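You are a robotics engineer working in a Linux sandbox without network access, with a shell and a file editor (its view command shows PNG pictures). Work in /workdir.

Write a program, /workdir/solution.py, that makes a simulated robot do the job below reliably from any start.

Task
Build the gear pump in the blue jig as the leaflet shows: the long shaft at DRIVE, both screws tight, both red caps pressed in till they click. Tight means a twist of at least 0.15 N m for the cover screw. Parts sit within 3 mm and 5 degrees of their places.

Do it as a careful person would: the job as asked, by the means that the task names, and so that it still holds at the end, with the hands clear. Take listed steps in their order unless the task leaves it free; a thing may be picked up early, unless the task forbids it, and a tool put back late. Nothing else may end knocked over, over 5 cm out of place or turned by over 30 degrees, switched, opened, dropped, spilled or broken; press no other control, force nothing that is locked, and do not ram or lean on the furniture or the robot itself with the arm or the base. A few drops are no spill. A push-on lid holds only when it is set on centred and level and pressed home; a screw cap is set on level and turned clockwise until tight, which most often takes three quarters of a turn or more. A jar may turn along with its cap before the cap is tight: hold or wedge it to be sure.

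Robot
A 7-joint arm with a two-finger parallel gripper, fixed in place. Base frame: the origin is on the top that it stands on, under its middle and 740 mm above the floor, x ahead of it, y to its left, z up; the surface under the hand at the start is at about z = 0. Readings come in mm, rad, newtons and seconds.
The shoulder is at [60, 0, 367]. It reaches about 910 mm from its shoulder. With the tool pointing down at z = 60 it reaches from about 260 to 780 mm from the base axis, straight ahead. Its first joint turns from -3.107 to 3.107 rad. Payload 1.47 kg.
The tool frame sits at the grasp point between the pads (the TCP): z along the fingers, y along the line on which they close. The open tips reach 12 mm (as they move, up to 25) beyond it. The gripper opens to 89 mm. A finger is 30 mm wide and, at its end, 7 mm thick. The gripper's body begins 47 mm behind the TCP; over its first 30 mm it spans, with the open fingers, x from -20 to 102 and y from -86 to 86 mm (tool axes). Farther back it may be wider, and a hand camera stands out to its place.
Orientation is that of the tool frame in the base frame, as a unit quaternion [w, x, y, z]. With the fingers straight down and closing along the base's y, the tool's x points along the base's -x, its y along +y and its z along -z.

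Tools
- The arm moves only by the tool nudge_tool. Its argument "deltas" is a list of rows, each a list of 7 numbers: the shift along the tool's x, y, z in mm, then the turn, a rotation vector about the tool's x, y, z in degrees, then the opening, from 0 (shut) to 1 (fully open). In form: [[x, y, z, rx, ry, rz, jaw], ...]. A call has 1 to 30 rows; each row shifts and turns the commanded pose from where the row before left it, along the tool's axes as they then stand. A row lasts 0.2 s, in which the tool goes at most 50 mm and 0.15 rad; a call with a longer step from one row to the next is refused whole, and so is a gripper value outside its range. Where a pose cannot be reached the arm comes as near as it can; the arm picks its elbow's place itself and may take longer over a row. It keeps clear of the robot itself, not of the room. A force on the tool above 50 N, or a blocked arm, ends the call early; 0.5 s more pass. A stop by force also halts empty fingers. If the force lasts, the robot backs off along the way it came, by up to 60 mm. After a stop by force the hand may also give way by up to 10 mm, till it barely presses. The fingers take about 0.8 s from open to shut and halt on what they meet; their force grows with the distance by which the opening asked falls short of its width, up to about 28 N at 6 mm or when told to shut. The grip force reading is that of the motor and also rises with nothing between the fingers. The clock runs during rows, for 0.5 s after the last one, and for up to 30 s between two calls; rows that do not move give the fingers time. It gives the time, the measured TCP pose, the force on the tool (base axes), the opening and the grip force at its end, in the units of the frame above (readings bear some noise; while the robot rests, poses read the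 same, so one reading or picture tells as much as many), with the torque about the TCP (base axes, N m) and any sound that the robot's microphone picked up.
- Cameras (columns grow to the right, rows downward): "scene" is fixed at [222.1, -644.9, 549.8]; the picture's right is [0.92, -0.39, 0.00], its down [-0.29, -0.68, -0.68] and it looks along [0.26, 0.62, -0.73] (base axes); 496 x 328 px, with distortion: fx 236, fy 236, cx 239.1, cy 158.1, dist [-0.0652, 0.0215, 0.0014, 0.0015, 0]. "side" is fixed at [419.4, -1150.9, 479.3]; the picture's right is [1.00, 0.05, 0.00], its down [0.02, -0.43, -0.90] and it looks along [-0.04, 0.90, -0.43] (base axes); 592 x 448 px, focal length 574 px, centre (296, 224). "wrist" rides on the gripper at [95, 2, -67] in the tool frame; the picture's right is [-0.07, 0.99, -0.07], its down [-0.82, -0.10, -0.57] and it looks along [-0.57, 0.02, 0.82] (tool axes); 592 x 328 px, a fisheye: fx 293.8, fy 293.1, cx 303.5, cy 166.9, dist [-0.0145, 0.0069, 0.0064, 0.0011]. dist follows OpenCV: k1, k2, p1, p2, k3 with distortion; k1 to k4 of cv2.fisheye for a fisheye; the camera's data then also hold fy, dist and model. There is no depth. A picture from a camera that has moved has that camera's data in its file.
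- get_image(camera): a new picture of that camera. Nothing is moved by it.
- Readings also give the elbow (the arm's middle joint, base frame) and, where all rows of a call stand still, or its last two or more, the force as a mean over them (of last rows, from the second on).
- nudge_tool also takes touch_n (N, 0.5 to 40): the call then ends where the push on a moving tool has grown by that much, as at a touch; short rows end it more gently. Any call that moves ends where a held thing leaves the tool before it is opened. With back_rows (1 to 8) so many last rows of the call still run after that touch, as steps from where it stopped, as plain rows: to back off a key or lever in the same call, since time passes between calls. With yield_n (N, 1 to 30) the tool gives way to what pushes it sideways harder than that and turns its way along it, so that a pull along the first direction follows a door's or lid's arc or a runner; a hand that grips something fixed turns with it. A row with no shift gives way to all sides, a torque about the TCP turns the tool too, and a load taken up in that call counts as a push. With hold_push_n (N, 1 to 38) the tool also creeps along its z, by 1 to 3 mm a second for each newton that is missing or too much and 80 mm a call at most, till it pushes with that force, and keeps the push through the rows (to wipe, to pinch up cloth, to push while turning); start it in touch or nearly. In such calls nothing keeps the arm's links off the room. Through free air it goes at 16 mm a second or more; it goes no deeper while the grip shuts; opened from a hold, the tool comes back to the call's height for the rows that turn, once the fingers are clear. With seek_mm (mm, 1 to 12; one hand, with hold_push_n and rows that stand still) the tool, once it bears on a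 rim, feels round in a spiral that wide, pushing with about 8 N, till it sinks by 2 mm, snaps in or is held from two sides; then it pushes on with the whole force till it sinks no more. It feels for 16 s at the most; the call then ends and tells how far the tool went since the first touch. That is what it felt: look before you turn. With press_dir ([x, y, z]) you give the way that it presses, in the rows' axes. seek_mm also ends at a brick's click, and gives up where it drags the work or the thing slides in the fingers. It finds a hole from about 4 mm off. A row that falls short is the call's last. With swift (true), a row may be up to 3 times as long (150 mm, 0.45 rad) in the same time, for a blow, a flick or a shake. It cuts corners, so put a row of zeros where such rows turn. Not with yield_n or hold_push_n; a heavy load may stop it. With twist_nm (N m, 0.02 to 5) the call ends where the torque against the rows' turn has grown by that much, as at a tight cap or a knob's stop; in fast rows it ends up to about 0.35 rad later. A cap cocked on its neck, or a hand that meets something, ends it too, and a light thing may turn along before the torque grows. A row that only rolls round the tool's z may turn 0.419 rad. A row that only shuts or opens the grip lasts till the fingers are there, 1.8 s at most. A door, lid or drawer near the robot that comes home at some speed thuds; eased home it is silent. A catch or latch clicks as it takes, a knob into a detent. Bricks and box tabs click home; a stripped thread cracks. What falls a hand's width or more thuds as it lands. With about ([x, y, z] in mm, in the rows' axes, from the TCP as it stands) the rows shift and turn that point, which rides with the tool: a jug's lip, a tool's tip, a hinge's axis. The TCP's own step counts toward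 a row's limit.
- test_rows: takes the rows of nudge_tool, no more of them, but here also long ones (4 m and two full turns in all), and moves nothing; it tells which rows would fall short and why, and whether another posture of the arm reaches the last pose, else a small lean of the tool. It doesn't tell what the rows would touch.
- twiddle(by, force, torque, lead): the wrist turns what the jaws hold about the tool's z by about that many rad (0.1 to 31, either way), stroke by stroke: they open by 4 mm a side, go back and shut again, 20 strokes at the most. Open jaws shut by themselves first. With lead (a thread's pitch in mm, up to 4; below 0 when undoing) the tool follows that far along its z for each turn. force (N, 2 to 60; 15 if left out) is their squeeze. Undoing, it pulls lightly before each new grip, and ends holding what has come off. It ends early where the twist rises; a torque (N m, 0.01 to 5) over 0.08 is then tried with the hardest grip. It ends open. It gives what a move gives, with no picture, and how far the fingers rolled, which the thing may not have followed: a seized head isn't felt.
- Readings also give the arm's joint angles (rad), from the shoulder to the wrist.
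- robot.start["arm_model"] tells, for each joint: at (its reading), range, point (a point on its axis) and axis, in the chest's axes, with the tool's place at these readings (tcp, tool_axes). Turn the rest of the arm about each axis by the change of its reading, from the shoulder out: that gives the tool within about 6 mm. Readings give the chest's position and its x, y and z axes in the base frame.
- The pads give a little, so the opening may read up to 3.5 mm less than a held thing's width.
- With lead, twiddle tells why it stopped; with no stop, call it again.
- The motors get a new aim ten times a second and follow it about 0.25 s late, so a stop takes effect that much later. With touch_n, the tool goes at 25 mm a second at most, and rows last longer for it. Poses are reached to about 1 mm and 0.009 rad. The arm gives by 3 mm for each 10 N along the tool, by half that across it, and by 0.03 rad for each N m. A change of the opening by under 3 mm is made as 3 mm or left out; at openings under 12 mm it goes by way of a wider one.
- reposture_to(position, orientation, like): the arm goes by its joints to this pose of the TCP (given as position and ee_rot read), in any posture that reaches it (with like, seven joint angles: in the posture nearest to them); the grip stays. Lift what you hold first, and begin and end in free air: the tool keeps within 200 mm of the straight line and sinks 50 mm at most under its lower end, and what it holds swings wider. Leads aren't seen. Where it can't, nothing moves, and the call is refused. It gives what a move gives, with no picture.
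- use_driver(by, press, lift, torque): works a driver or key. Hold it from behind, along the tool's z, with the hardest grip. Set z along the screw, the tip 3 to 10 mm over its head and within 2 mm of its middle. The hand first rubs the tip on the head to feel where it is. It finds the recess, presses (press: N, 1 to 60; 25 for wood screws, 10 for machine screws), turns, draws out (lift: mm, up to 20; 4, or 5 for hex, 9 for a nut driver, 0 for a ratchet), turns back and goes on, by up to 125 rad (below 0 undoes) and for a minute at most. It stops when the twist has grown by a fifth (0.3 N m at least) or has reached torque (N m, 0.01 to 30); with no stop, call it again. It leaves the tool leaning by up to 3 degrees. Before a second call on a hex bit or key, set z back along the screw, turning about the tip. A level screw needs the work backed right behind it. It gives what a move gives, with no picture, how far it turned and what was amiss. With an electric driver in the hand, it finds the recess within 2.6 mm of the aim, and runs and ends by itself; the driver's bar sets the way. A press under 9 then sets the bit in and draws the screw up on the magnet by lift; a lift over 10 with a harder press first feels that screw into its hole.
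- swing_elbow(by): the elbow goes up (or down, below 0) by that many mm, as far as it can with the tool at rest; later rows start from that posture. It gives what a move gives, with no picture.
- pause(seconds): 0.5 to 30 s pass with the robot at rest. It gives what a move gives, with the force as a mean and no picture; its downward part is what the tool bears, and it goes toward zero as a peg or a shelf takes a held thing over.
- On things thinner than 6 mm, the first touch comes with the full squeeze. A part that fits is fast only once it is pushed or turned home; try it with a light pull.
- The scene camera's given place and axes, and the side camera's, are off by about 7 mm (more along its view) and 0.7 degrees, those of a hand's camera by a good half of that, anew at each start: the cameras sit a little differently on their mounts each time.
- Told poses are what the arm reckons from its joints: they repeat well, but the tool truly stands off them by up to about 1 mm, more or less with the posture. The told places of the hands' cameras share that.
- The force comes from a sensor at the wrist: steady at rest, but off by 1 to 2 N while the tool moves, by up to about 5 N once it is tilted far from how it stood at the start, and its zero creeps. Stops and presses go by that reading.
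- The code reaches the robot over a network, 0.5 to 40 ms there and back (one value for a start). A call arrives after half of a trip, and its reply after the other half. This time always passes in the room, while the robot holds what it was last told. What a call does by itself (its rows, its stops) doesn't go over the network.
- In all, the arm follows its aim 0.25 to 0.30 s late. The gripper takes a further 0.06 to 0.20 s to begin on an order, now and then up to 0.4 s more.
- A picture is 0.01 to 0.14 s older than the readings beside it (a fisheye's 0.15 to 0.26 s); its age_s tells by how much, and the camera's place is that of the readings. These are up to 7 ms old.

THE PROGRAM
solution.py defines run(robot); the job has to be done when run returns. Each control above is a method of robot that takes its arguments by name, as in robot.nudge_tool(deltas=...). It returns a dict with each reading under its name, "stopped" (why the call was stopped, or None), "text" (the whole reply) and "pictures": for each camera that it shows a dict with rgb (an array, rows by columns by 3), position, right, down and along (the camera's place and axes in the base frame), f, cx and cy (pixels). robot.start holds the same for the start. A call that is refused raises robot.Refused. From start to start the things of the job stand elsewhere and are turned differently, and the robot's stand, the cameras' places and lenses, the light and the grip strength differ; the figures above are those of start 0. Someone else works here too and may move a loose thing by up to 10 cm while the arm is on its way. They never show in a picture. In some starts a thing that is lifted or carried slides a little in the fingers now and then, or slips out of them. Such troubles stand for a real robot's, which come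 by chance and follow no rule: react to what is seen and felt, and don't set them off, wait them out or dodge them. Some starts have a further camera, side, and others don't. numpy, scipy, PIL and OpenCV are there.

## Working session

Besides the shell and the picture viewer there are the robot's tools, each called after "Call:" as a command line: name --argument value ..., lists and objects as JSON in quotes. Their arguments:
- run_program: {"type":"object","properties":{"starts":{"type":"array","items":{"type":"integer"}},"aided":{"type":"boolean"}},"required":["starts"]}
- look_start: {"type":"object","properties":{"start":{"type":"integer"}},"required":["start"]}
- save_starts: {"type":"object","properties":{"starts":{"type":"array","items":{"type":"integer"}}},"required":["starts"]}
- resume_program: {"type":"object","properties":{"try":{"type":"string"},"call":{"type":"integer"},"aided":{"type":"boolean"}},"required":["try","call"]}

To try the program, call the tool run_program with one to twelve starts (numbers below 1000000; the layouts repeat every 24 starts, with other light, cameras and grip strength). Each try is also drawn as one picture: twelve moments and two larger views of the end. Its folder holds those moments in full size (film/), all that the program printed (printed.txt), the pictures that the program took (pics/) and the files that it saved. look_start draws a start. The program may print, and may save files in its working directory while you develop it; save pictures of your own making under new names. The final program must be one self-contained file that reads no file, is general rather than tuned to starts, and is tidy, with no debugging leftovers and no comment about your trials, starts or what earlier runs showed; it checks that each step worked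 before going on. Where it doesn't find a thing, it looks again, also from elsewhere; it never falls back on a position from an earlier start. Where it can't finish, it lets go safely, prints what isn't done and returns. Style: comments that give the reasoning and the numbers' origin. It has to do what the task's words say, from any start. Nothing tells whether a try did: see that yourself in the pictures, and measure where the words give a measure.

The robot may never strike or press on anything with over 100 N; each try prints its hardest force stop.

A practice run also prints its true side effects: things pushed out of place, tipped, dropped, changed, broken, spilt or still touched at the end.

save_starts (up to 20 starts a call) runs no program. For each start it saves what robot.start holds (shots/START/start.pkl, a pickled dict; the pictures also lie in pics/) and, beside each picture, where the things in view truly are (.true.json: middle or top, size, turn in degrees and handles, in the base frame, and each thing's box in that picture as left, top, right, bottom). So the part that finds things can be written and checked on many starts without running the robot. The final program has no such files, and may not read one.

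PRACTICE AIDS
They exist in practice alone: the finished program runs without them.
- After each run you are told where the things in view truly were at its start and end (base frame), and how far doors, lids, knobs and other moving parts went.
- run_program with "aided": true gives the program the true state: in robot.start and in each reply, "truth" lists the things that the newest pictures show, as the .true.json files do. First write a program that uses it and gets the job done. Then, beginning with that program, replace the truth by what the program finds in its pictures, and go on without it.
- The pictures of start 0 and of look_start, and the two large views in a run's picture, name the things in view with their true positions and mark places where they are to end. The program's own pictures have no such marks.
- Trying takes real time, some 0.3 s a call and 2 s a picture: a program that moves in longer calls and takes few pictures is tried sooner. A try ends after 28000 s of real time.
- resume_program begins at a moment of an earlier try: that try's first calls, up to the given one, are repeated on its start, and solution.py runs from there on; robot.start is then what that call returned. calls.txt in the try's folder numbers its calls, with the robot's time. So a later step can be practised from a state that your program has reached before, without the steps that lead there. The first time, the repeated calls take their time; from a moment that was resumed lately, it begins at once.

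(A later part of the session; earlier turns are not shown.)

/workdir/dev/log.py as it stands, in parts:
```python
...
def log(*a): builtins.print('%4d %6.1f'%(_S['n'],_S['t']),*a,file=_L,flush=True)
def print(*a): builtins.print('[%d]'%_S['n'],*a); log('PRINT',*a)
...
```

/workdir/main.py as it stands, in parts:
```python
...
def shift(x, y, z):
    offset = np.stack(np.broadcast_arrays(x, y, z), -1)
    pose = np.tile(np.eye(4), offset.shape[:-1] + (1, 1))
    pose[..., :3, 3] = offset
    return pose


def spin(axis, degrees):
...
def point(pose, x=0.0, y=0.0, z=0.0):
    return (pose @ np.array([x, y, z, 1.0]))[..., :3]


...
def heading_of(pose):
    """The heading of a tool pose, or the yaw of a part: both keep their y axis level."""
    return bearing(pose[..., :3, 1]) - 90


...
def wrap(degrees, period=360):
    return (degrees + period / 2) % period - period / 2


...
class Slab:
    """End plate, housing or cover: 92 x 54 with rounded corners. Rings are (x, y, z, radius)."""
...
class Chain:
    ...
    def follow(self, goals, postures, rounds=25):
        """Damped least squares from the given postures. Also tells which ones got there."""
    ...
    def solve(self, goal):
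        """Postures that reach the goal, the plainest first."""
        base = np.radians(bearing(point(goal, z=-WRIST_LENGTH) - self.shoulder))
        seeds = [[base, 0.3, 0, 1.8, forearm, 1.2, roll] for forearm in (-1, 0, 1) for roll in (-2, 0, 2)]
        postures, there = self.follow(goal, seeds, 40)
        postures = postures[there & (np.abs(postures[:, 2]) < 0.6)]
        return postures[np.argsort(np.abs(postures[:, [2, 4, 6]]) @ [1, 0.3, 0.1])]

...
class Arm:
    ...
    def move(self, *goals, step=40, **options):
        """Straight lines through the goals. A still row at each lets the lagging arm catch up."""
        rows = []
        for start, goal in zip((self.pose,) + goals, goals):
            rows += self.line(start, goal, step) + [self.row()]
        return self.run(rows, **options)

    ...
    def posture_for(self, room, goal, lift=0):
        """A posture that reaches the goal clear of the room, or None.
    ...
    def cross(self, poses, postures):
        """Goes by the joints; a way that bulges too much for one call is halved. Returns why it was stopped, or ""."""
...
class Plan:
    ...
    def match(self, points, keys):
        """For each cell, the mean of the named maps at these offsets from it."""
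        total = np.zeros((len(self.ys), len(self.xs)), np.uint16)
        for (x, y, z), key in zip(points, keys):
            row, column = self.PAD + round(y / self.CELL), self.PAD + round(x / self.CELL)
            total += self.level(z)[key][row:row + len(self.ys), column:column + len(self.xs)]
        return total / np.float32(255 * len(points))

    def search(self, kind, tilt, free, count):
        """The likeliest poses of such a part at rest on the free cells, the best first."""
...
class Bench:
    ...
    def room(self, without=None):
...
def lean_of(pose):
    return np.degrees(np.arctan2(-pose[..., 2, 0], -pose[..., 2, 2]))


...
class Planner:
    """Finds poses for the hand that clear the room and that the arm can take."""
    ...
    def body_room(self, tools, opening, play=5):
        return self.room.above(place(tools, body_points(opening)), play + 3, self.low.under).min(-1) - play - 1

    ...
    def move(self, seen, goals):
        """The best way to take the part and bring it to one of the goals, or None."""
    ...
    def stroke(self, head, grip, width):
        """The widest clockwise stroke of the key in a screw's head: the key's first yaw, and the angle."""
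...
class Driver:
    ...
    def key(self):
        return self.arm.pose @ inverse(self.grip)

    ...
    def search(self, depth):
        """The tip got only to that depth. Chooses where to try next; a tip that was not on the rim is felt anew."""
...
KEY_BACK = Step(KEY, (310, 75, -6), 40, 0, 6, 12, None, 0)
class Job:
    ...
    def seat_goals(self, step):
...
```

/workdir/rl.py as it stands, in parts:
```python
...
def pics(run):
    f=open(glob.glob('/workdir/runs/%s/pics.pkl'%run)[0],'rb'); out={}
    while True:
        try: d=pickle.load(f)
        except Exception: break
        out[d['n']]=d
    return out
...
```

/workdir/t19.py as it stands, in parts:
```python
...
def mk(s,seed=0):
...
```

```bash
cd /workdir && W=120 ./lg 055_start89 1085 1135 | grep -v " TURN -2" | sed 's/tighten_screws\/drive\/tighten\///' | cut -c1-110
cat > t71.py <<'E'
from rl import *
import re
A=[];b=[]
for run in ['055_start%d'%s for s in range(81,91)]:
    D=pics(run); L={}
    for l in open('runs/%s/log.txt'%run):
        m=re.match(r'\s*(\d+) .* F \[(.*?)\] T (\S+) (\S+) (\S+)',l)
        if m: L[int(m[1])]=(np.array(m[2].split(),float),np.array(m.groups()[2:],float))
    a=[];c=[]
    for n,d in D.items():
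        if n-1 in L and not d['held']:
            F,T=L[n-1]; a.append(np.cross(-d['T'][:3,2],F)); c.append(T)
    a=np.array(a);c=np.array(c); k=(a*c).sum()/(a*a).sum(); print(run,len(a),'L %.3f'%k,'rms T',c.std(0).round(3),'res',(c-k*a).std(0).round(3),(c-k*a).mean(0).round(3))
E
python3 t71.py
```

```text
1085 1473.8 search/feel_tip/swing [-40. 16.3 196.2] F [-0.9 -0.5 -0.6] T 0.04 -0.13 0.07 w 
1086 1475.0 search/feel_tip [-40.3 1. 197.3] F [-0.4 -0.3 -0.7] T 0.03 -0.07 0.04 w 18.0 
1087 1478.5 search/feel_tip/feel [-39.1 0.8 160.5] F [-0.8 -0.3 0.4] T 0.07 -0.10 0.07 w 18
1088 1480.1 search/feel_tip [-71.3 -0. 168.9] F [-0.8 -0.4 -0.5] T 0.04 -0.10 0.07 w 18.0 
1089 1481.6 search/feel_tip/feel [-69.3 -0. 156.7] F [-0.7 -0.5 -0.5] T 0.05 -0.10 0.07 w 1
1090 1483.0 search/feel_tip [-69.5 0.2 157.2] F [-0.7 -0.6 -0.6] T 0.07 -0.10 0.08 w 18.0 
1091 1484.3 search/feel_tip [-67.2 -0.2 157.] F [-0.8 -0.3 -0.5] T 0.03 -0.10 0.06 w 18.0 
1092 1485.7 search/feel_tip [-65.1 0.4 156.6] F [-0.7 -0.5 -0.5] T 0.05 -0.09 0.06 w 18.0 
1093 1487.0 search/feel_tip [-63.2 0.7 157.6] F [-0.7 -0.5 -0.9] T 0.04 -0.12 0.07 w 18.0 
1094 1488.4 search/feel_tip [-60.8 0. 156.2] F [-0.9 -0.5 -0.6] T 0.04 -0.13 0.08 w 18.0 
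1095 1489.7 search/feel_tip [-59.2 0.1 157.6] F [-1. -0.7 -0.7] T 0.07 -0.14 0.10 w 18.0 
1096 1491.1 search/feel_tip [-57.2 0.8 156.3] F [-0.7 -0.6 -0.6] T 0.06 -0.10 0.07 w 18.0 
1097 1492.4 search/feel_tip [-56. -0.5 156.8] F [-1.9 0.5 -1.] T 0.16 0.02 0.07 w 18.0 
1098 1495.5 search/feel_tip [-59.7 0.8 197.] F [-0.5 -0.6 -0.7] T 0.05 -0.08 0.06 w 18.0 
1098 1495.5 FELT [-1.2 -8. -4.3]
1099 1498.9 set_down/swing [-39.2 11.3 196.5] F [0.6 -0.4 -1.] T 0.05 0.05 0.05 w 18.0 
1100 1500.4 set_down/feel [-39. 10.5 196.2] F [0.3 -0.5 -1.3] T 0.07 -0.01 0.05 w 18.0 
1101 1501.2 set_down/settle [-38.9 10.6 196.2] F [0.5 -0.7 -1.3] T 0.09 0.02 0.06 w 18.0 
1102 1501.9 set_down/settle [-38.9 10.6 196.2] F [0.3 -0.6 -1.3] T 0.08 -0.01 0.05 w 18.0 
1103 1502.6 set_down/feel [-38.9 10.6 196.2] F [0.2 -0.6 -1.2] T 0.08 -0.01 0.05 w 18.0 
1104 1505.4 turn [-40.7 17.6 194.1] F [-0.8 -0.4 -0.4] T 0.04 -0.11 0.07 w 18.0 
1104 1505.4 TURN 60 yaw -151 depth -21.3 twist 0.03 F [-1.1 0.2 0.9] tip [-1.2 -8.] head [-32.7 15.4 64.3] 
1105 1506.5 lift_off [-40.8 18. 200.7] F [-0.7 -0.7 -0.5] T 0.07 -0.10 0.07 w 18.0 
1106 1507.5 lift_off/rise [-41. 17.8 204.6] F [-0.8 -0.4 -0.5] T 0.05 -0.11 0.06 w 18.0 
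1107 1508.4 search/feel_tip [-41.1 17.8 218.9] F [-0.6 -0.7 -0.7] T 0.07 -0.09 0.07 w 18.0 
1108 1509.6 search/feel_tip/swing [-40. 16.5 219.2] F [-0.6 -0.4 -0.6] T 0.04 -0.08 0.05 w 
1109 1510.7 search/feel_tip [-41.1 0.5 218.8] F [-0.3 -0.3 -0.5] T 0.03 -0.05 0.04 w 18.0 
1110 1515.6 search/feel_tip/feel [-41.4 0.4 160.6] F [-0.9 -0.5 0.7] T 0.07 -0.03 0.06 w 18
1111 1517.2 search/feel_tip [-70.8 -0.6 168.4] F [-0.5 -0.8 -0.5] T 0.09 -0.07 0.08 w 18.0 
1112 1518.7 search/feel_tip/feel [-70.5 0.4 157.] F [-0.6 -0.4 -0.4] T 0.04 -0.07 0.06 w 18
1113 1520.1 search/feel_tip [-69.6 0.5 156.8] F [-0.6 -0.7 -0.3] T 0.08 -0.07 0.07 w 18.0 
1114 1521.4 search/feel_tip [-67.6 -0.8 157.5] F [-0.5 -0.5 -0.4] T 0.04 -0.05 0.06 w 18.0 
1115 1522.8 search/feel_tip [-65.9 0.8 157.4] F [-0.5 -0.7 -0.5] T 0.08 -0.07 0.07 w 18.0 
1116 1524.1 search/feel_tip [-63.7 -0.2 156.8] F [-0.8 -0.6 -0.5] T 0.06 -0.10 0.06 w 18.0 
1117 1525.5 search/feel_tip [-61.9 -0.1 156.9] F [-0.4 -0.7 -0.8] T 0.06 -0.07 0.06 w 18.0 
1118 1526.8 search/feel_tip [-60. 0.4 157.8] F [-0.6 -0.6 -0.7] T 0.05 -0.08 0.06 w 18.0 
1119 1528.2 search/feel_tip [-57.9 0. 156.5] F [-0.7 -0.6 -0.7] T 0.04 -0.09 0.06 w 18.0 
1120 1529.5 search/feel_tip [-55.7 0.3 157.3] F [-0.7 -0.7 -0.5] T 0.07 -0.09 0.07 w 18.0 
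1121 1530.8 search/feel_tip [-54.4 0.7 156.5] F [-2.3 0.4 -0.9] T 0.18 0.13 0.05 w 18.0 
1122 1533.6 search/feel_tip [-60.2 0.5 219.7] F [-0.6 -0.7 -0.5] T 0.07 -0.08 0.07 w 18.0 
1122 1533.6 FELT [-1.2 -7.3 -4.4]
1123 1536.1 set_down/swing [-37.3 10.1 219.5] F [0.3 -0.7 -1.1] T 0.08 0.00 0.07 w 18.0 
1124 1537.0 set_down/feel [-38.3 10.5 218.8] F [0.4 -0.2 -1.] T 0.02 0.01 0.03 w 18.0 
1125 1537.7 set_down/settle [-38. 10. 218.8] F [0.4 -0.6 -1.2] T 0.07 0.01 0.05 w 18.0 
1126 1538.5 set_down/settle [-38. 10. 218.8] F [0.5 -0.5 -1.1] T 0.05 0.03 0.04 w 18.0 
1127 1539.2 set_down/feel [-38. 10. 218.8] F [0.4 -0.6 -1.2] T 0.07 0.02 0.05 w 18.0 
1128 1542.0 turn [-39.2 16.9 216.6] F [-0.7 -0.6 -0.5] T 0.07 -0.10 0.07 w 18.0 
1128 1542.0 TURN 60 yaw -150 depth -43.7 twist 0.04 F [-1.2 -0.1 0.6] tip [-1.2 -7.3] head [-32.7 15.4 64.3] 
1129 1543.1 lift_off [-40.6 16.8 222.8] F [-0.8 -0.8 -0.4] T 0.09 -0.10 0.07 w 18.0 
1130 1544.1 lift_off/rise [-40.1 16.8 227.] F [-0.7 -0.9 -0.5] T 0.10 -0.10 0.08 w 18.0 
1131 1545.0 search/feel_tip [-39.9 16.8 241.3] F [-0.5 -0.8 -0.3] T 0.10 -0.06 0.06 w 18.0 
1132 1546.2 search/feel_tip/swing [-38.8 16.2 240.7] F [-0.7 -1.1 -0.8] T 0.11 -0.10 0.10 w
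1133 1547.3 search/feel_tip [-40.7 1. 240.5] F [-0.6 -0.8 -0.6] T 0.08 -0.08 0.07 w 18.0 
1134 1553.7 search/feel_tip/feel [-41.6 0.9 160.8] F [-0.9 -0.6 0.7] T 0.09 -0.05 0.07 w 18
1135 1555.3 search/feel_tip [-69.6 -0.2 169.] F [-0.4 -0.4 -0.7] T 0.03 -0.06 0.04 w 18.0 
055_start81 128 L 0.155 rms T [0.06 0.05 0.03] res [0.01 0.01 0.01] [ 0.01 -0.01 -0.01]
055_start82 82 L 0.148 rms T [0.08 0.07 0.03] res [0.01 0.01 0.01] [-0.    0.    0.01]
055_start83 86 L 0.150 rms T [0.06 0.09 0.02] res [0.01 0.01 0.01] [-0. -0.  0.]
055_start84 91 L 0.147 rms T [0.06 0.05 0.03] res [0.01 0.01 0.01] [ 0.01 -0.02 -0.01]
055_start85 92 L 0.145 rms T [0.03 0.04 0.02] res [0.01 0.01 0.01] [ 0.   -0.   -0.01]
055_start86 88 L 0.180 rms T [0.05 0.04 0.02] res [0.01 0.01 0.01] [ 0.   -0.01 -0.01]
055_start87 80 L 0.157 rms T [0.04 0.04 0.02] res [0.01 0.01 0.01] [-0.    0.01 -0.  ]
055_start88 89 L 0.151 rms T [0.1  0.08 0.04] res [0.01 0.02 0.01] [ 0.    0.01 -0.  ]
055_start89 97 L 0.153 rms T [0.06 0.1  0.04] res [0.01 0.01 0.01] [-0.   -0.01  0.  ]
055_start90 96 L 0.152 rms T [0.05 0.06 0.03] res [0.01 0.01 0.01] [ 0.   -0.   -0.01]
```

```bash
cd /workdir && ./tn 055_start86 0 9999 | head -24; grep -n "posture_for\|travel(" src/*.py; cat > t72.py <<'E'
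from t19 import *
np.set_printoptions(precision=2,suppress=True,linewidth=200)
for s in [0,1,2,4,5,6,7,8,9,10,11,12,13,14,15,16,17,18,19,20,22,23,27]:
    job,B=mk(s); arm=job.arm
    for p in B.parts[:-1]: p.seen=None
    P=Planner(job.arm,B.room(B.key)); m=P.move(B.key.seen,job.seat_goals(KEY_BACK)); out=''
    for x,y in Slab.SCREW_HOLES:
        head=point(B.pump,x,y,65); first,angle=P.stroke(head,m.grip,18)
        tools=shift(*head)@spin('z',first-np.arange(0,angle+41,10))@m.grip; q=arm.posture_for(P.room,tools[0],40); Q=[]
        for t in tools: q,_=arm.chain.follow(t,q,6); Q.append(q[0])
        Q=np.array(Q); out+=' | first %4.0f a%d q6 %.2f..%.2f q7 %.2f..%.2f q5 %.1f'%(wrap(first-heading_of(B.jig)),angle,Q[:,5].min(),Q[:,5].max(),Q[0,6],Q[-1,6],np.abs(Q[:,4]).max())
    print(s,'lean %.0f'%lean_of(m.pose@m.grip),out)
E
python3 t72.py
```

```text
662  -60 d2.5 [0. 0.] [32.4 -16.3 64.8]|663  -120 d3.8 [0. 0.] [32.4 -16.3 64.6]|664  -180 d4.7 [-0.1 0.1] [32.5 -16.2 64.4]
665  -240 d4.6 [-0.2 0.3] [32.4 -16.4 64.2]|672  -60 d4.8 [-0.3 0.1] [32.6 -16.4 64.]|673  -119 d4.7 [-0.1 0.1] [32.7 -16.4 63.8]
674  -180 d4.5 [-0. 0.1] [32.8 -16.4 63.5]|675  -240 d4.4 [-0. 0.1] [32.7 -16.5 63.3]|683  -60 d1.2 [-0. 0.1] [32.8 -16.5 63.3]
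684  -120 d1.6 [-0. 0.1] [32.8 -16.5 63.3]|703  FELT [-0. -2.1 -3.8]|709  -60 d3.4 [-0. -2.1] [32.8 -16.5 63.1]
710  -120 d5.0 [-0.1 -1.9] [32.8 -16.2 62.9]|711  -180 d5.0 [-0.2 -1.6] [32.9 -16.5 62.7]|712  -240 d5.0 [-0.1 -1.4] [32.6 -16.6 62.5]
720  -60 d5.3 [-0.1 -1.4] [32.6 -16.7 62.3]|721  -120 d5.2 [-0. -1.4] [32.7 -16.6 62.1]|722  -180 d5.1 [-0. -1.4] [32.7 -16.6 61.9]
723  -240 d4.9 [-0. -1.4] [32.7 -16.6 61.7]|731  -60 d5.4 [-0.1 -1.4] [32.7 -16.6 61.5]|732  -120 d5.2 [-0. -1.4] [32.8 -16.6 61.2]
733  -180 d4.9 [-0. -1.4] [32.8 -16.6 61.]|734  -240 d4.9 [-0. -1.4] [32.8 -16.6 60.8]|740  -60 d5.2 [-0. -1.4] [32.8 -16.6 60.6]
741  -120 d5.0 [0. -1.4] [32.8 -16.6 60.4]|742  -135 d5.2 [0. -1.4] [32.8 -16.6 60.4] S|743  TURN 6 -141 d5.1 [0. -1.4] [32.8 -16.6 60.3]
744  TURN 6 -146 d5.1 [0. -1.4] [32.8 -16.6 60.3]|754  -60 d3.0 [0. -1.4] [-33.7 15.4 64.9]|755  -120 d3.6 [0.1 -0.9] [-33.5 15.8 64.7]
756  -180 d5.0 [0.2 -1.4] [-33.4 16.2 64.5]|757  -240 d4.9 [0.1 -1.4] [-33.3 16.2 64.3]|763  -60 d5.0 [-0.1 -1.4] [-33.2 16.1 64.1]
764  -120 d5.0 [-0.1 -1.4] [-33.2 16.1 63.8]|765  -180 d5.0 [-0. -1.4] [-33.2 16.1 63.6]|766  -240 d4.7 [-0. -1.3] [-33.2 16. 63.4]
774  -60 d5.1 [-0.1 -1.4] [-33.2 16. 63.2]|775  -120 d5.0 [-0.1 -1.3] [-33.2 16. 63.]|776  -180 d4.9 [-0.1 -1.3] [-33.2 16. 62.8]
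777  -240 d4.7 [-0.1 -1.3] [-33.2 16. 62.6]|785  -60 d5.2 [-0. -1.4] [-33.2 16.1 62.4]|786  -120 d5.1 [-0. -1.4] [-33.2 16.1 62.2]
787  -180 d5.1 [-0. -1.4] [-33.2 16.1 62.]|788  -240 d4.8 [-0. -1.3] [-33.2 16.1 61.8]|796  -60 d4.9 [-0. -1.3] [-33.2 16. 61.6]
797  -120 d4.8 [0. -1.3] [-33.1 16.1 61.4]|798  -180 d4.7 [0. -1.3] [-33.1 16.1 61.1]|799  -240 d5.0 [-0. -1.3] [-33.1 16.1 60.9]
807  -60 d4.7 [-0. -1.3] [-33.1 16.1 60.7]|808  -120 d4.7 [0. -1.3] [-33.1 16.1 60.5]|809  -180 d4.7 [0. -1.3] [-33.1 16.1 60.3]
810  -240 d4.9 [0. -1.3] [-33.1 16.1 60.1]|818  -20 d5.0 [-0. -1.3] [-33.1 16.1 60.] S|819  TURN 6 -26 d5.0 [0. -1.3] [-33.1 16. 60.]
820  TURN 6 -31 d4.8 [0. -1.3] [-33.1 16. 60.]|835  STOWED d46.4 [-0.4 0.2 1.]|965  PRINT The pump is built.
src/03_robot.py:323:    def posture_for(self, room, goal, lift=0):
src/03_robot.py:361:    def travel(self, room, goal, opening, like=None):
src/03_robot.py:363:        posture = self.posture_for(room, goal) if like is None else self.chain.follow(goal, like)[0][0]
src/07_looking.py:43:            if self.arm.headroom(room, poses[k], 0) > Arm.MARGIN and self.arm.posture_for(room, poses[k]) is not None:
src/07_looking.py:45:                    self.arm.travel(room, poses[k], 0)
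src/07_looking.py:98:        arm.travel(room, raised(tool, 80), 0)
src/08_grips.py:127:            self.reached[key] = self.arm.posture_for(self.room, tool, Arm.LIFT) is not None
src/08_grips.py:227:            posture = self.arm.posture_for(self.room, tools[0], 40) if self.body_room(tools, width).min() > 5 else None
src/09_hand.py:32:        arm.travel(room, above, 0 if self.part else opening, like=arm.posture_for(room, tool, Arm.LIFT))
0 lean -10  | first -134 a240 q6 0.42..0.89 q7 -2.60..2.37 q5 0.3 | first -134 a240 q6 0.37..0.82 q7 -2.56..2.64 q5 0.3
1 lean -6  | first -135 a240 q6 0.48..0.76 q7 -2.49..2.46 q5 0.2 | first -135 a240 q6 0.44..0.71 q7 -2.43..2.67 q5 0.2
2 lean -6  | first -152 a240 q6 0.49..0.79 q7 -2.35..2.55 q5 0.2 | first -137 a240 q6 0.44..0.70 q7 -2.55..2.56 q5 0.2
4 lean -14  | first -131 a240 q6 0.31..1.00 q7 -2.63..2.25 q5 0.5 | first -131 a240 q6 0.24..0.90 q7 -2.60..2.67 q5 0.5
5 lean 0  | first -149 a240 q6 0.60..0.60 q7 -2.24..2.65 q5 0.0 | first -134 a240 q6 0.58..0.60 q7 -2.43..2.26 q5 0.3
6 lean -8  | first -136 a240 q6 0.44..0.82 q7 -2.53..2.43 q5 0.3 | first -136 a240 q6 0.39..0.76 q7 -2.48..2.68 q5 0.3
7 lean -26  | first -137 a240 q6 0.06..1.53 q7 -2.63..2.09 q5 0.9 | first -137 a240 q6 -0.05..1.47 q7 -2.63..2.06 q5 1.1
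8 lean -2  | first -133 a240 q6 0.56..0.66 q7 -2.42..2.48 q5 0.1 | first -133 a240 q6 0.52..0.61 q7 -2.34..2.62 q5 0.1
9 lean -22  | first -140 a240 q6 0.13..1.41 q7 -2.54..2.22 q5 0.8 | first -125 a240 q6 0.04..1.10 q7 -2.70..2.52 q5 0.8
10 lean -6  | first -130 a240 q6 0.48..0.75 q7 -2.53..2.46 q5 0.2 | first -130 a240 q6 0.44..0.71 q7 -2.46..2.64 q5 0.2
11 lean -8  | first -151 a240 q6 0.45..0.85 q7 -2.40..2.53 q5 0.3 | first -136 a240 q6 0.40..0.75 q7 -2.59..2.57 q5 0.3
12 lean -12  | first -134 a240 q6 0.33..0.93 q7 -2.53..2.41 q5 0.4 | first -134 a240 q6 0.28..0.85 q7 -2.49..2.76 q5 0.4
13 lean 0  | first -135 a240 q6 0.60..0.60 q7 -2.33..2.55 q5 0.0 | first -135 a240 q6 0.58..0.59 q7 -2.23..2.51 q5 0.2
14 lean -10  | first -144 a240 q6 0.39..0.89 q7 -2.46..2.47 q5 0.3 | first -144 a240 q6 0.34..0.81 q7 -2.43..2.78 q5 0.3
15 lean -4  | first -153 a240 q6 0.53..0.73 q7 -2.32..2.58 q5 0.1 | first -138 a240 q6 0.48..0.66 q7 -2.52..2.52 q5 0.1
16 lean -6  | first -140 a240 q6 0.49..0.78 q7 -2.47..2.47 q5 0.2 | first -140 a240 q6 0.44..0.72 q7 -2.42..2.68 q5 0.2
17 lean -28  | first -126 a240 q6 0.01..1.55 q7 -2.69..2.00 q5 1.1 | first -126 a240 q6 -0.10..1.53 q7 -2.69..1.96 q5 1.3
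18 lean -2  | first -132 a240 q6 0.57..0.66 q7 -2.40..2.52 q5 0.1 | first -132 a240 q6 0.54..0.62 q7 -2.31..2.63 q5 0.1
19 lean 0  | first -146 a240 q6 0.61..0.61 q7 -2.33..2.56 q5 0.0 | first -146 a240 q6 0.60..0.64 q7 -2.26..2.34 q5 0.4
20 lean -2  | first -139 a240 q6 0.58..0.67 q7 -2.45..2.45 q5 0.1 | first -139 a240 q6 0.54..0.63 q7 -2.39..2.55 q5 0.1
22 lean 0  | first -129 a240 q6 0.61..0.62 q7 -2.35..2.54 q5 0.0 | first -129 a240 q6 0.59..0.60 q7 -2.23..2.52 q5 0.2
23 lean -4  | first -137 a240 q6 0.53..0.72 q7 -2.40..2.54 q5 0.1 | first -137 a240 q6 0.49..0.67 q7 -2.33..2.70 q5 0.1
27 lean 12  | first -103 a240 q6 0.50..1.06 q7 -2.17..1.91 q5 0.7 | first -118 a240 q6 0.61..1.16 q7 -2.02..2.04 q5 0.8
```

```bash
cd /workdir && cat src/07_looking.py
```

```text
# ---------------------------------------------------------------------------------------------
# Looking around
# ---------------------------------------------------------------------------------------------

class Eye:
    """Takes the wrist camera to where it can see, and keeps the bench up to date."""

    def __init__(self, arm):
        self.arm = arm
        self.mount = np.eye(4)      # the camera's true pose in the frame of its told one
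        self.bench = None
        self.shut_view = View(arm.robot.start["pictures"]["wrist"])     # the last one with shut jaws
        self.camera = inverse(arm.pose) @ self.shut_view.told

    def picture(self):
        self.arm.run([self.arm.row()])      # a picture is up to 0.26 s old, so the arm must have been still
        picture = self.arm.robot.get_image(camera="wrist")["pictures"]["wrist"]
        view = View(picture, self.mount, (self.arm.pose, self.arm.width))
        if self.arm.width < 1:
            self.shut_view = view.copy()
        return self.bench.prepare(view) if self.bench else view

    def aims(self, target, distance, turn=0, lean=-15, roll=0, angle=22):
        """Tool poses that show the target, and how far each is from the one asked for.

        The turn counts from the heading toward the shoulder, which keeps the last joint mid-range.
        The target is seen at that angle from the tool's z; the fingertips come into view at 46.
        """
        turns, leans, rolls, extra = combinations(range(-180, 180, 30), range(-24, 37, 12), (-15, 0, 15),
                                                  (0, 25, 50, 80, 120, 170))
        ray = point(spin("y", -angle), z=1)
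        poses = (shift(*target) @ facing(bearing(self.arm.chain.shoulder - target) + turn + turns)
                 @ spin("x", roll + rolls) @ spin("y", -lean - leans)
                 @ shift(*(-point(self.camera) - ray * (distance + extra)[:, None]).T))
        return poses, np.abs(turns) / 40 + np.abs(leans) / 9 + np.abs(rolls) / 9 + extra / 30

    def visit(self, room, poses, costs):
        """A picture from the cheapest of the poses that the arm can take, or None."""
        order = np.argsort(costs)
        high = place(poses, finger_points(0))[..., 2].min(1) > room.unseen + Arm.MARGIN
        order = order[(np.isfinite(costs) & high & self.arm.within_reach(poses))[order]]
        for k in order[:600]:
            if self.arm.headroom(room, poses[k], 0) > Arm.MARGIN and self.arm.posture_for(room, poses[k]) is not None:
                try:
                    self.arm.travel(room, poses[k], 0)
                    return self.picture()
                except NoWay:
                    continue
        return None

    def look(self, room, target, *aim):
        return self.visit(room, *self.aims(target, *aim))

    def find_jig(self):
        """The jig's rough pose, and a picture of it from high above."""
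        unknown = HeightMap(268, STAND)     # so far, anything may be as tall as the leaflet
        patches = [patch for picture in self.arm.robot.start["pictures"].values() for patch in blue_patches(View(picture))]
        targets = [point(pose) for _, pose in sorted(patches, key=lambda patch: patch[0])[:3]]
        targets += [point(spin("z", angle), 450) for angle in (0, -45, 45, -90, 90)]
        for target in targets:
            view = self.look(unknown, target, 400, 0, -20)
            for misfit, pose in blue_patches(view) if view else []:
                marks = [mark_yellowness(view, pose @ spin("z", yaw)) for yaw in (0, 180)]
                if misfit < 0.45 and abs(marks[0] - marks[1]) > 0.4:
                    return pose @ spin("z", 180 * np.argmax(marks)), view
        raise CannotFinish("the jig was not found")

    def set_up(self):
        """Finds the jig, the leaflet and the parts."""
        self.bench, self.mount = None, np.eye(4)
        jig, view = self.find_jig()
        views = [view]
        for x in (0, 200, -200):
            views += filter(None, [self.look(HeightMap(268, STAND), point(jig, x, 130), 420, 0, -25)])
            leaflet, score = find_leaflet(views, raised(jig, -JIG_THICKNESS))
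            if score > 0.3:
                break
        else:
            raise CannotFinish("the leaflet was not found, so the arm cannot keep clear of it")
        # The jig's height is still open by a centimetre, and no part stands higher than 68 mm.
        room = HeightMap(80, Bench(raised(jig, 8), leaflet @ shift(0, -15, 8)).room().obstacles)
        aims = ((210, 100, -10, 0, 24), (230, 40, -32, 0, 16), (210, 0, -15, 12, 22), (210, -40, 8, 0, 26),
                (210, -110, -15, 0, 20))
        close = list(filter(None, [self.look(room, point(jig), *aim) for aim in aims]))
        jig = self.calibrate(close, JigModel([]), raised(jig, np.array([-7, 0, 7])), (20, 14, 10))
        self.bench = Bench(jig, self.place_leaflet(views + close, jig))
        height = self.feel_jig(jig)
        # The jig alone leaves its yaw open by a degree. The racks, seen from all over the bench, settle it.
        swept = self.sweep(*self.area, 0)
        jig = self.calibrate(close + swept, JigModel(RACKS, height), [jig], ())
        self.bench = Bench(jig, self.place_leaflet(views + close, jig))
        self.bench.recognise(swept, self.bench.parts, *self.area)

    def feel_jig(self, jig):
        """The height of the jig's top by touch. The pictures confuse it with the camera's own by up to 3 mm."""
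        arm, room = self.arm, self.bench.room()
        tool = Planner(arm, room).touch(point(jig))
        arm.travel(room, raised(tool, 80), 0)
        arm.move(raised(tool, 15), step=20)
        touched = arm.feel(raised(tool, -7), step=3)
        error = arm.height - tool[2, 3]
        arm.move(raised(tool, 80))
        if not touched or abs(error) > 5:
            raise Setback("the jig was not felt where it was seen")
        return jig[2, 3] + error

    def calibrate(self, views, model, guesses, reaches):
        """Returns the jig's pose and notes the camera's mount."""
        fits = [fit_edges(views, model, np.r_[point(jig), heading_of(jig), untwist(self.mount)],
                          [20, 20, 10, 5, 4, 4, 4, 0.6, 0.6, 0.6], reaches + (7, 4, 3, 2, 1.5)) for jig in guesses]
        values, share = max(fits, key=lambda fit: fit[1])
        if share < 0.65:        # a true fit finds nine tenths of the edges, a false one about half
            raise Setback("the pictures of the jig do not agree")
        self.mount = twist(values[4:])
        return model.poses(values, views[0])[0]

    def place_leaflet(self, views, jig):
        for view in views:
            view.pose = view.told @ self.mount
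        return find_leaflet(views, raised(jig, -JIG_THICKNESS))[0]

    @property
    def area(self):
        """The patch of the bench that is searched for parts: its frame and its half sizes."""
        return self.bench.top @ shift(70, 0, 0), 420, 290

    def shown(self, room, cameras, cells):
        """Which cells of the bench each camera pose would show steeply, with room for a whole part."""
        clear = cv2.erode(self.shut_view.clear, np.ones((45, 45)))
        shown = np.zeros((len(cameras), len(cells)), bool)
        for good, camera in zip(shown, cameras):
            rays = point(camera) - cells
            good[:] = (unit(rays)[:, 2] > 0.83) & (np.linalg.norm(rays, axis=1) < 400)
            good[good] = View.sample(clear, self.shut_view.project(cells[good], camera), cv2.INTER_NEAREST) > 0
            good[good] = ~room.hides(cells[good], point(camera))
        return shown

    def sweep(self, frame, half_x, half_y, turn):
        """Pictures of a patch of the bench, each from where it adds the most that has not been seen."""
        room = self.bench.room()
        safe = HeightMap(room.table + 70, room.obstacles)       # parts may stand anywhere
        cells = place(frame, block((-half_x + 25, half_x - 25), (-half_y + 25, half_y - 25), (8, 8), 22))
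        cells = cells[room.above(cells, 5, OVERHANG) > 0]
        poses, costs = [], []
        for target in place(frame, block((-half_x + 70, half_x - 70), (-half_y + 70, half_y - 70), (0, 0), 70)):
            turns, leans = combinations(range(-180, 180, 45), (-28, -14, 0))
            hands = facing(bearing(self.arm.chain.shoulder - target) + turn + turns, leans)
            poses.append(shift(*target) @ hands @ shift(*-point(self.camera) - point(spin("y", -28), z=285)))
            costs.append(np.abs(turns) / 300)
        poses, costs = np.concatenate(poses), np.concatenate(costs)
        shown = self.shown(room, poses @ self.camera, cells)
        views, unseen = [], np.ones(len(cells), bool)
        for _ in range(16):
            gains = shown[:, unseen].sum(1)
            way = np.linalg.norm(point(poses) - point(self.arm.pose), axis=1) / 500
            view = self.visit(safe, poses, np.where(gains > 3, costs + way - np.log(gains + 1), np.inf))
            if view is None:
                break
            views.append(view)
            unseen &= ~self.shown(room, (self.arm.pose @ self.camera)[None], cells)[0]
        return views

    def loose_parts(self):
        return [part for part in self.bench.parts if part.seat is None]

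    def survey(self, turn):
        """Finds all the loose parts anew."""
        self.bench.recognise(self.sweep(*self.area, turn), self.loose_parts(), *self.area)

    def lost_parts(self):
        return [part for part in self.loose_parts() if not part.seen]

    def search_near(self, centre, views):
        """Looks for lost parts round a point: on the bench top, and on whatever they may have fallen onto."""
        bench, half = self.bench, 170
        frame = shift(*centre[:2], bench.top[2, 3])
        missed = [part for part in self.lost_parts() if part.is_near(centre)]
        for part in missed:
            part.where = None
        views = views + self.sweep(frame, half, half, 0)
        bench.recognise(views, self.lost_parts(), frame, half, half)
        for part in self.lost_parts():
            if part.kind in [other.kind for other in missed]:
                bench.recognise_on_ledges(views, part)

    def find(self, kind):
        """A loose part of this kind, just seen from close by, as are its neighbours."""
        bench, turns = self.bench, [0, 70, -70]
        holes = [point(spot, z=kind.length / 2) for spot, _ in bench.holes(kind)]
        parts = [part for part in self.loose_parts() if part.kind is kind]
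        for _ in range(14):
            known = [part for part in parts if part.where is not None]
            if not known:
                if holes:
                    parts[0].where = holes.pop()
                elif turns:
                    self.survey(turns.pop(0))
                continue
            # Of two alike, one on the pump goes first, then one that stands, unless it has already given trouble.
            target = min(known, key=lambda part: part.tries // 3 - 2 * part.is_near(point(bench.pump))
                         + 0.5 * bool(part.seen and part.seen.tilt > 20)
                         + np.linalg.norm(part.where - point(self.arm.pose)) / 3000)
            target.tries += 1
            centre = target.where
            near = [part for part in self.loose_parts() if part.is_near(centre)]
            views = self.close_views(centre + [0, 0, 5], bench.room(target))
            if not views:
                target.seen = target.where = None
                continue
            levels = defaultdict(list)
            for part in near:
                levels[round(part.seen.spot[2, 3] - bench.top[2, 3]) if part.seen and part.seen.floor == -np.inf else 0].append(part)
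            for level, group in levels.items():
                bench.recognise(views, group, shift(*centre[:2], bench.top[2, 3] + level), 100, 100)
            found = [part for part in near if part.kind is kind and part.seen and np.linalg.norm(part.where - centre) < 25]
            if any(not part.seen for part in near):
                self.search_near(centre, views)
            if found:
                return min(found, key=lambda part: np.linalg.norm(part.where - centre))
        raise CannotFinish(f"no {kind.name} was found")

    def inspect(self, part):
        """Looks down on the pump, notes how it now lies and tells whether the part shows in its seat."""
        bench, slab = self.bench, self.bench.top_slab()
        top = point(bench.pump @ slab.seat, z=slab.kind.length)
        turn = np.clip(wrap(heading_of(self.arm.pose) - bearing(self.arm.chain.shoulder - top)), -60, 60)
        view = self.look(bench.room(), top, 165, turn, -18)
        if not view:
            raise Setback("the camera cannot get over the pump")
        if not bench.find_pump([view]):
            if part is slab:
                return False
            raise Setback("the pump cannot be made out")
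        if part is slab or part.kind in (DOWEL, SCREW):     # those two are better felt than seen
            return True
        spots = bench.pump @ shift(*point(part.seat)) @ spin("z", part.kind.yaws(0))
        seen = max((Sighting([view.tinted(part.kind.material)], part.kind, spot, 0, top[2] - 2, (2, 1.5)) for spot in spots),
                   key=lambda seen: seen.quality)
        part.seat = shift(*point(part.seat)) @ spin("z", heading_of(inverse(bench.pump) @ seen.pose))
        return seen.quality > 0.25

    def close_views(self, target, room):
        """Two pictures from close by, some 35 degrees apart, so that heights show too."""
        views, turn = [], self.arm.favour
        for roll in (-17, 17):
            poses, costs = self.aims(target, 175, turn, -15, roll)
            eyes = point(poses @ self.camera)
            costs += 5 * room.hides(target + circle(0, 0, 2, 9, 6), eyes[:, None]).mean(1)
            for view in views:
                apart = np.degrees(np.arccos(np.clip(unit(eyes - target) @ unit(view.eye - target), -1, 1)))
                costs += np.maximum(0, 28 - apart) / 4
            views += filter(None, [self.visit(self.bench.room(), poses, costs)])
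            turn = heading_of(self.arm.pose) - bearing(self.arm.chain.shoulder - target)
        return views
```

```bash
cd /workdir && cat > t73.py <<'E'
from t19 import *
np.set_printoptions(precision=2,suppress=True,linewidth=250)
for s in [9,17]:
    job,B=mk(s); arm=job.arm
    for p in B.parts[:-1]: p.seen=None
    P=Planner(job.arm,B.room(B.key)); m=P.move(B.key.seen,job.seat_goals(KEY_BACK)); out=''
    for x,y in Slab.SCREW_HOLES[1:]:
        head=point(B.pump,x,y,65); first,angle=P.stroke(head,m.grip,18)
        A=np.arange(-30,331,15); Q=[]
        for a in A:
            T=shift(*head)@spin('z',first-a)@m.grip
            q=arm.chain.solve(T); Q.append(np.r_[q[0] if len(q) else np.full(7,np.nan),P.body_room(T[None],18)[0]>5,arm.posture_for(P.room,T,40) is not None])
        Q=np.array(Q); print(s,A); print('q2',Q[:,1]); print('q5',Q[:,4]); print('q6',Q[:,5]); print('q7',Q[:,6]); print(Q[:,7:].T.astype(int))
E
python3 t73.py; ./tn 055_start81 780 892; ls -d runs/0[3-5]*_start{7,9,17,31,33,41,55,57,65,79} 2>/dev/null
```

```text
9 [-30 -15   0  15  30  45  60  75  90 105 120 135 150 165 180 195 210 225 240 255 270 285 300 315 330]
q2 [ nan 0.37 0.35 0.31 0.26 0.21 0.16 0.12 0.08 0.06 0.05 0.05 0.05 0.05 0.06 0.09 0.13 0.17 0.22 0.27 0.32 0.35 0.38  nan  nan]
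q5 [  nan  0.15  0.24  0.33  0.42  0.51  0.6   0.69  0.77  0.81  0.75  0.35 -0.51 -0.78 -0.81 -0.75 -0.67 -0.58 -0.49 -0.4  -0.3  -0.21 -0.12   nan   nan]
q6 [ nan 1.15 1.1  1.03 0.94 0.84 0.72 0.59 0.45 0.31 0.17 0.06 0.08 0.2  0.34 0.49 0.62 0.75 0.86 0.97 1.05 1.12 1.16  nan  nan]
q7 [  nan -2.86 -2.7  -2.53 -2.36 -2.19 -2.02 -1.83 -1.63 -1.38 -1.03 -0.39  0.6   1.13  1.44  1.68  1.88  2.06  2.23  2.4   2.57  2.74  2.91   nan   nan]
[[1 1 1 1 1 1 1 1 1 1 1 1 1 1 1 1 1 1 1 1 1 1 1 1 1]
 [0 0 1 1 1 1 1 1 1 1 1 1 1 1 1 1 1 1 1 1 1 1 0 0 0]]
17 [-30 -15   0  15  30  45  60  75  90 105 120 135 150 165 180 195 210 225 240 255 270 285 300 315 330]
q2 [ nan 0.53 0.49 0.44 0.38 0.32 0.25 0.2  0.16 0.14 0.15 0.15 0.16 0.14 0.15 0.18 0.23 0.29 0.35 0.41 0.47 0.52 0.55  nan  nan]
q5 [  nan  0.18  0.29  0.39  0.5   0.62  0.74  0.88  1.02  1.17  1.3  -0.03 -1.33 -1.23 -1.09 -0.94 -0.8  -0.67 -0.55 -0.44 -0.33 -0.23 -0.12   nan   nan]
q6 [  nan  1.31  1.24  1.15  1.04  0.91  0.77  0.61  0.45  0.28  0.1  -0.14  0.03  0.2   0.38  0.54  0.7   0.85  0.98  1.1   1.2   1.28  1.34   nan   nan]
q7 [  nan -2.85 -2.69 -2.54 -2.39 -2.25 -2.11 -1.97 -1.82 -1.67 -1.49 -0.06  1.38  1.6   1.76  1.91  2.05  2.19  2.33  2.47  2.62  2.78  2.94   nan   nan]
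[[1 1 1 1 1 1 1 1 1 1 1 1 1 1 1 1 1 1 1 1 1 1 1 1 1]
 [0 1 1 1 1 1 1 1 1 1 1 1 1 1 1 1 1 1 1 1 1 1 0 0 0]]
797  FELT [0.6 -1.2 -1.]|803  -60 d-0.3 [0.6 -1.2] [34.4 -16. 61.6]|810  -60 d-0.2 [0.6 0.] [34.4 -16. 61.6]
815  -60 d-0.3 [0.6 -2.4] [34.4 -16. 61.6]|822  -60 d-0.0 [1.7 -0.6] [34.4 -16. 61.6]|829  -60 d-0.0 [-0.4 -1.8] [34.4 -16. 61.6]
834  -60 d0.2 [1.7 -1.8] [34.4 -16. 61.6]|841  -60 d3.5 [-0.4 -0.6] [34.4 -16. 61.4]|842  -120 d3.8 [-0.6 -0.4] [34.3 -15.8 61.2]
843  -180 d3.8 [0.2 0.2] [33.5 -16.2 61.]|844  -240 d4.0 [-0. 0.3] [33.6 -16.4 60.8]|851  -60 d3.0 [0.3 -0.1] [33.8 -15.9 60.6]
852  -120 d4.9 [0.3 -0.1] [33.8 -15.9 60.4]|853  -180 d3.9 [0.3 -0.1] [33.8 -15.9 60.1]|854  -240 d4.0 [0.3 -0.1] [33.8 -16. 59.9]
865  -60 d1.0 [0.3 -0.2] [33.9 -15.9 60.]|866  -96 d3.5 [0.3 -0.2] [33.9 -15.9 59.8] S|867  TURN 6 -101 d3.6 [0.3 -0.2] [33.9 -15.8 59.8]
868  TURN 6 -107 d3.7 [0.3 -0.2] [33.9 -15.8 59.8]|880  -60 d-0.1 [0.3 -0.2] [-34.1 14.4 64.9]|
runs/030_start7
runs/031_start31
runs/031_start33
runs/032_start31
runs/037_start31
runs/039_start17
runs/040_start41
runs/041_start41
runs/042_start41
runs/043_start41
runs/044_start55
runs/044_start57
runs/046_start65
runs/051_start79
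```

```bash
cd /workdir && cat > t74.py <<'E'
import re,glob,numpy as np
lean={0:-10,1:-6,2:-6,4:-14,5:0,6:-8,7:-26,8:-2,9:-22,10:-6,11:-8,12:-12,13:0,14:-10,15:-4,16:-6,17:-28,18:-2,19:0,20:-2,22:0,23:-4,3:12,21:99}
for f in sorted(glob.glob('runs/0[3-5]*_start*/log.txt'),key=lambda f:lean[int(re.search(r'start(\d+)',f)[1])%24]):
    s=int(re.search(r'start(\d+)',f)[1]); 
    if lean[s%24]>-20 and not f.startswith('runs/055'): continue
    T=[l for l in open(f)]; first=miss=0; worst=0; n=0
    for l in T:
        m=re.search(r'TURN 60 yaw (\S+) depth (\S+) twist (\S+) F \[(.*?)\].*head \[\s*(\S+)',l)
        if m:
            y,d=float(m[1]),float(m[2]); F=np.array(m[4].split(),float)
            if y>-65: first+=1; miss+=d<0.8
            if -185<y<-115 and float(m[5])<0: worst=max(worst,np.hypot(*F[:2])); n+=1
    if first: print(f[5:-8],lean[s%24],'strokes',first,'miss',miss,'felt',sum('FELT' in l for l in T),'near mid turns',n,'side F %.1f'%worst,'retakes',sum('taken anew' in l or 'find its hole' in l for l in T))
E
python3 t74.py
```

```text
055_start89 -28 strokes 19 miss 2 felt 18 near mid turns 28 side F 3.4 retakes 2
046_start65 -28 strokes 24 miss 7 felt 6 near mid turns 15 side F 3.0 retakes 1
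051_start79 -26 strokes 37 miss 19 felt 13 near mid turns 15 side F 2.2 retakes 3
044_start55 -26 strokes 15 miss 1 felt 1 near mid turns 12 side F 4.6 retakes 0
037_start31 -26 strokes 18 miss 3 felt 5 near mid turns 14 side F 3.0 retakes 1
032_start31 -26 strokes 73 miss 20 felt 0 near mid turns 5 side F 2.6 retakes 0
055_start81 -22 strokes 22 miss 14 felt 4 near mid turns 0 side F 0.0 retakes 1
044_start57 -22 strokes 31 miss 5 felt 7 near mid turns 14 side F 2.3 retakes 1
055_start84 -12 strokes 14 miss 0 felt 1 near mid turns 12 side F 1.3 retakes 0
055_start86 -10 strokes 14 miss 0 felt 1 near mid turns 12 side F 1.7 retakes 0
055_start83 -8 strokes 14 miss 0 felt 1 near mid turns 13 side F 1.8 retakes 0
055_start88 -6 strokes 20 miss 5 felt 6 near mid turns 13 side F 3.0 retakes 1
055_start82 -6 strokes 17 miss 2 felt 2 near mid turns 13 side F 2.5 retakes 0
055_start87 -4 strokes 17 miss 2 felt 3 near mid turns 13 side F 2.4 retakes 0
055_start90 -2 strokes 21 miss 5 felt 2 near mid turns 13 side F 3.0 retakes 0
055_start85 0 strokes 50 miss 32 felt 9 near mid turns 13 side F 3.8 retakes 2
```

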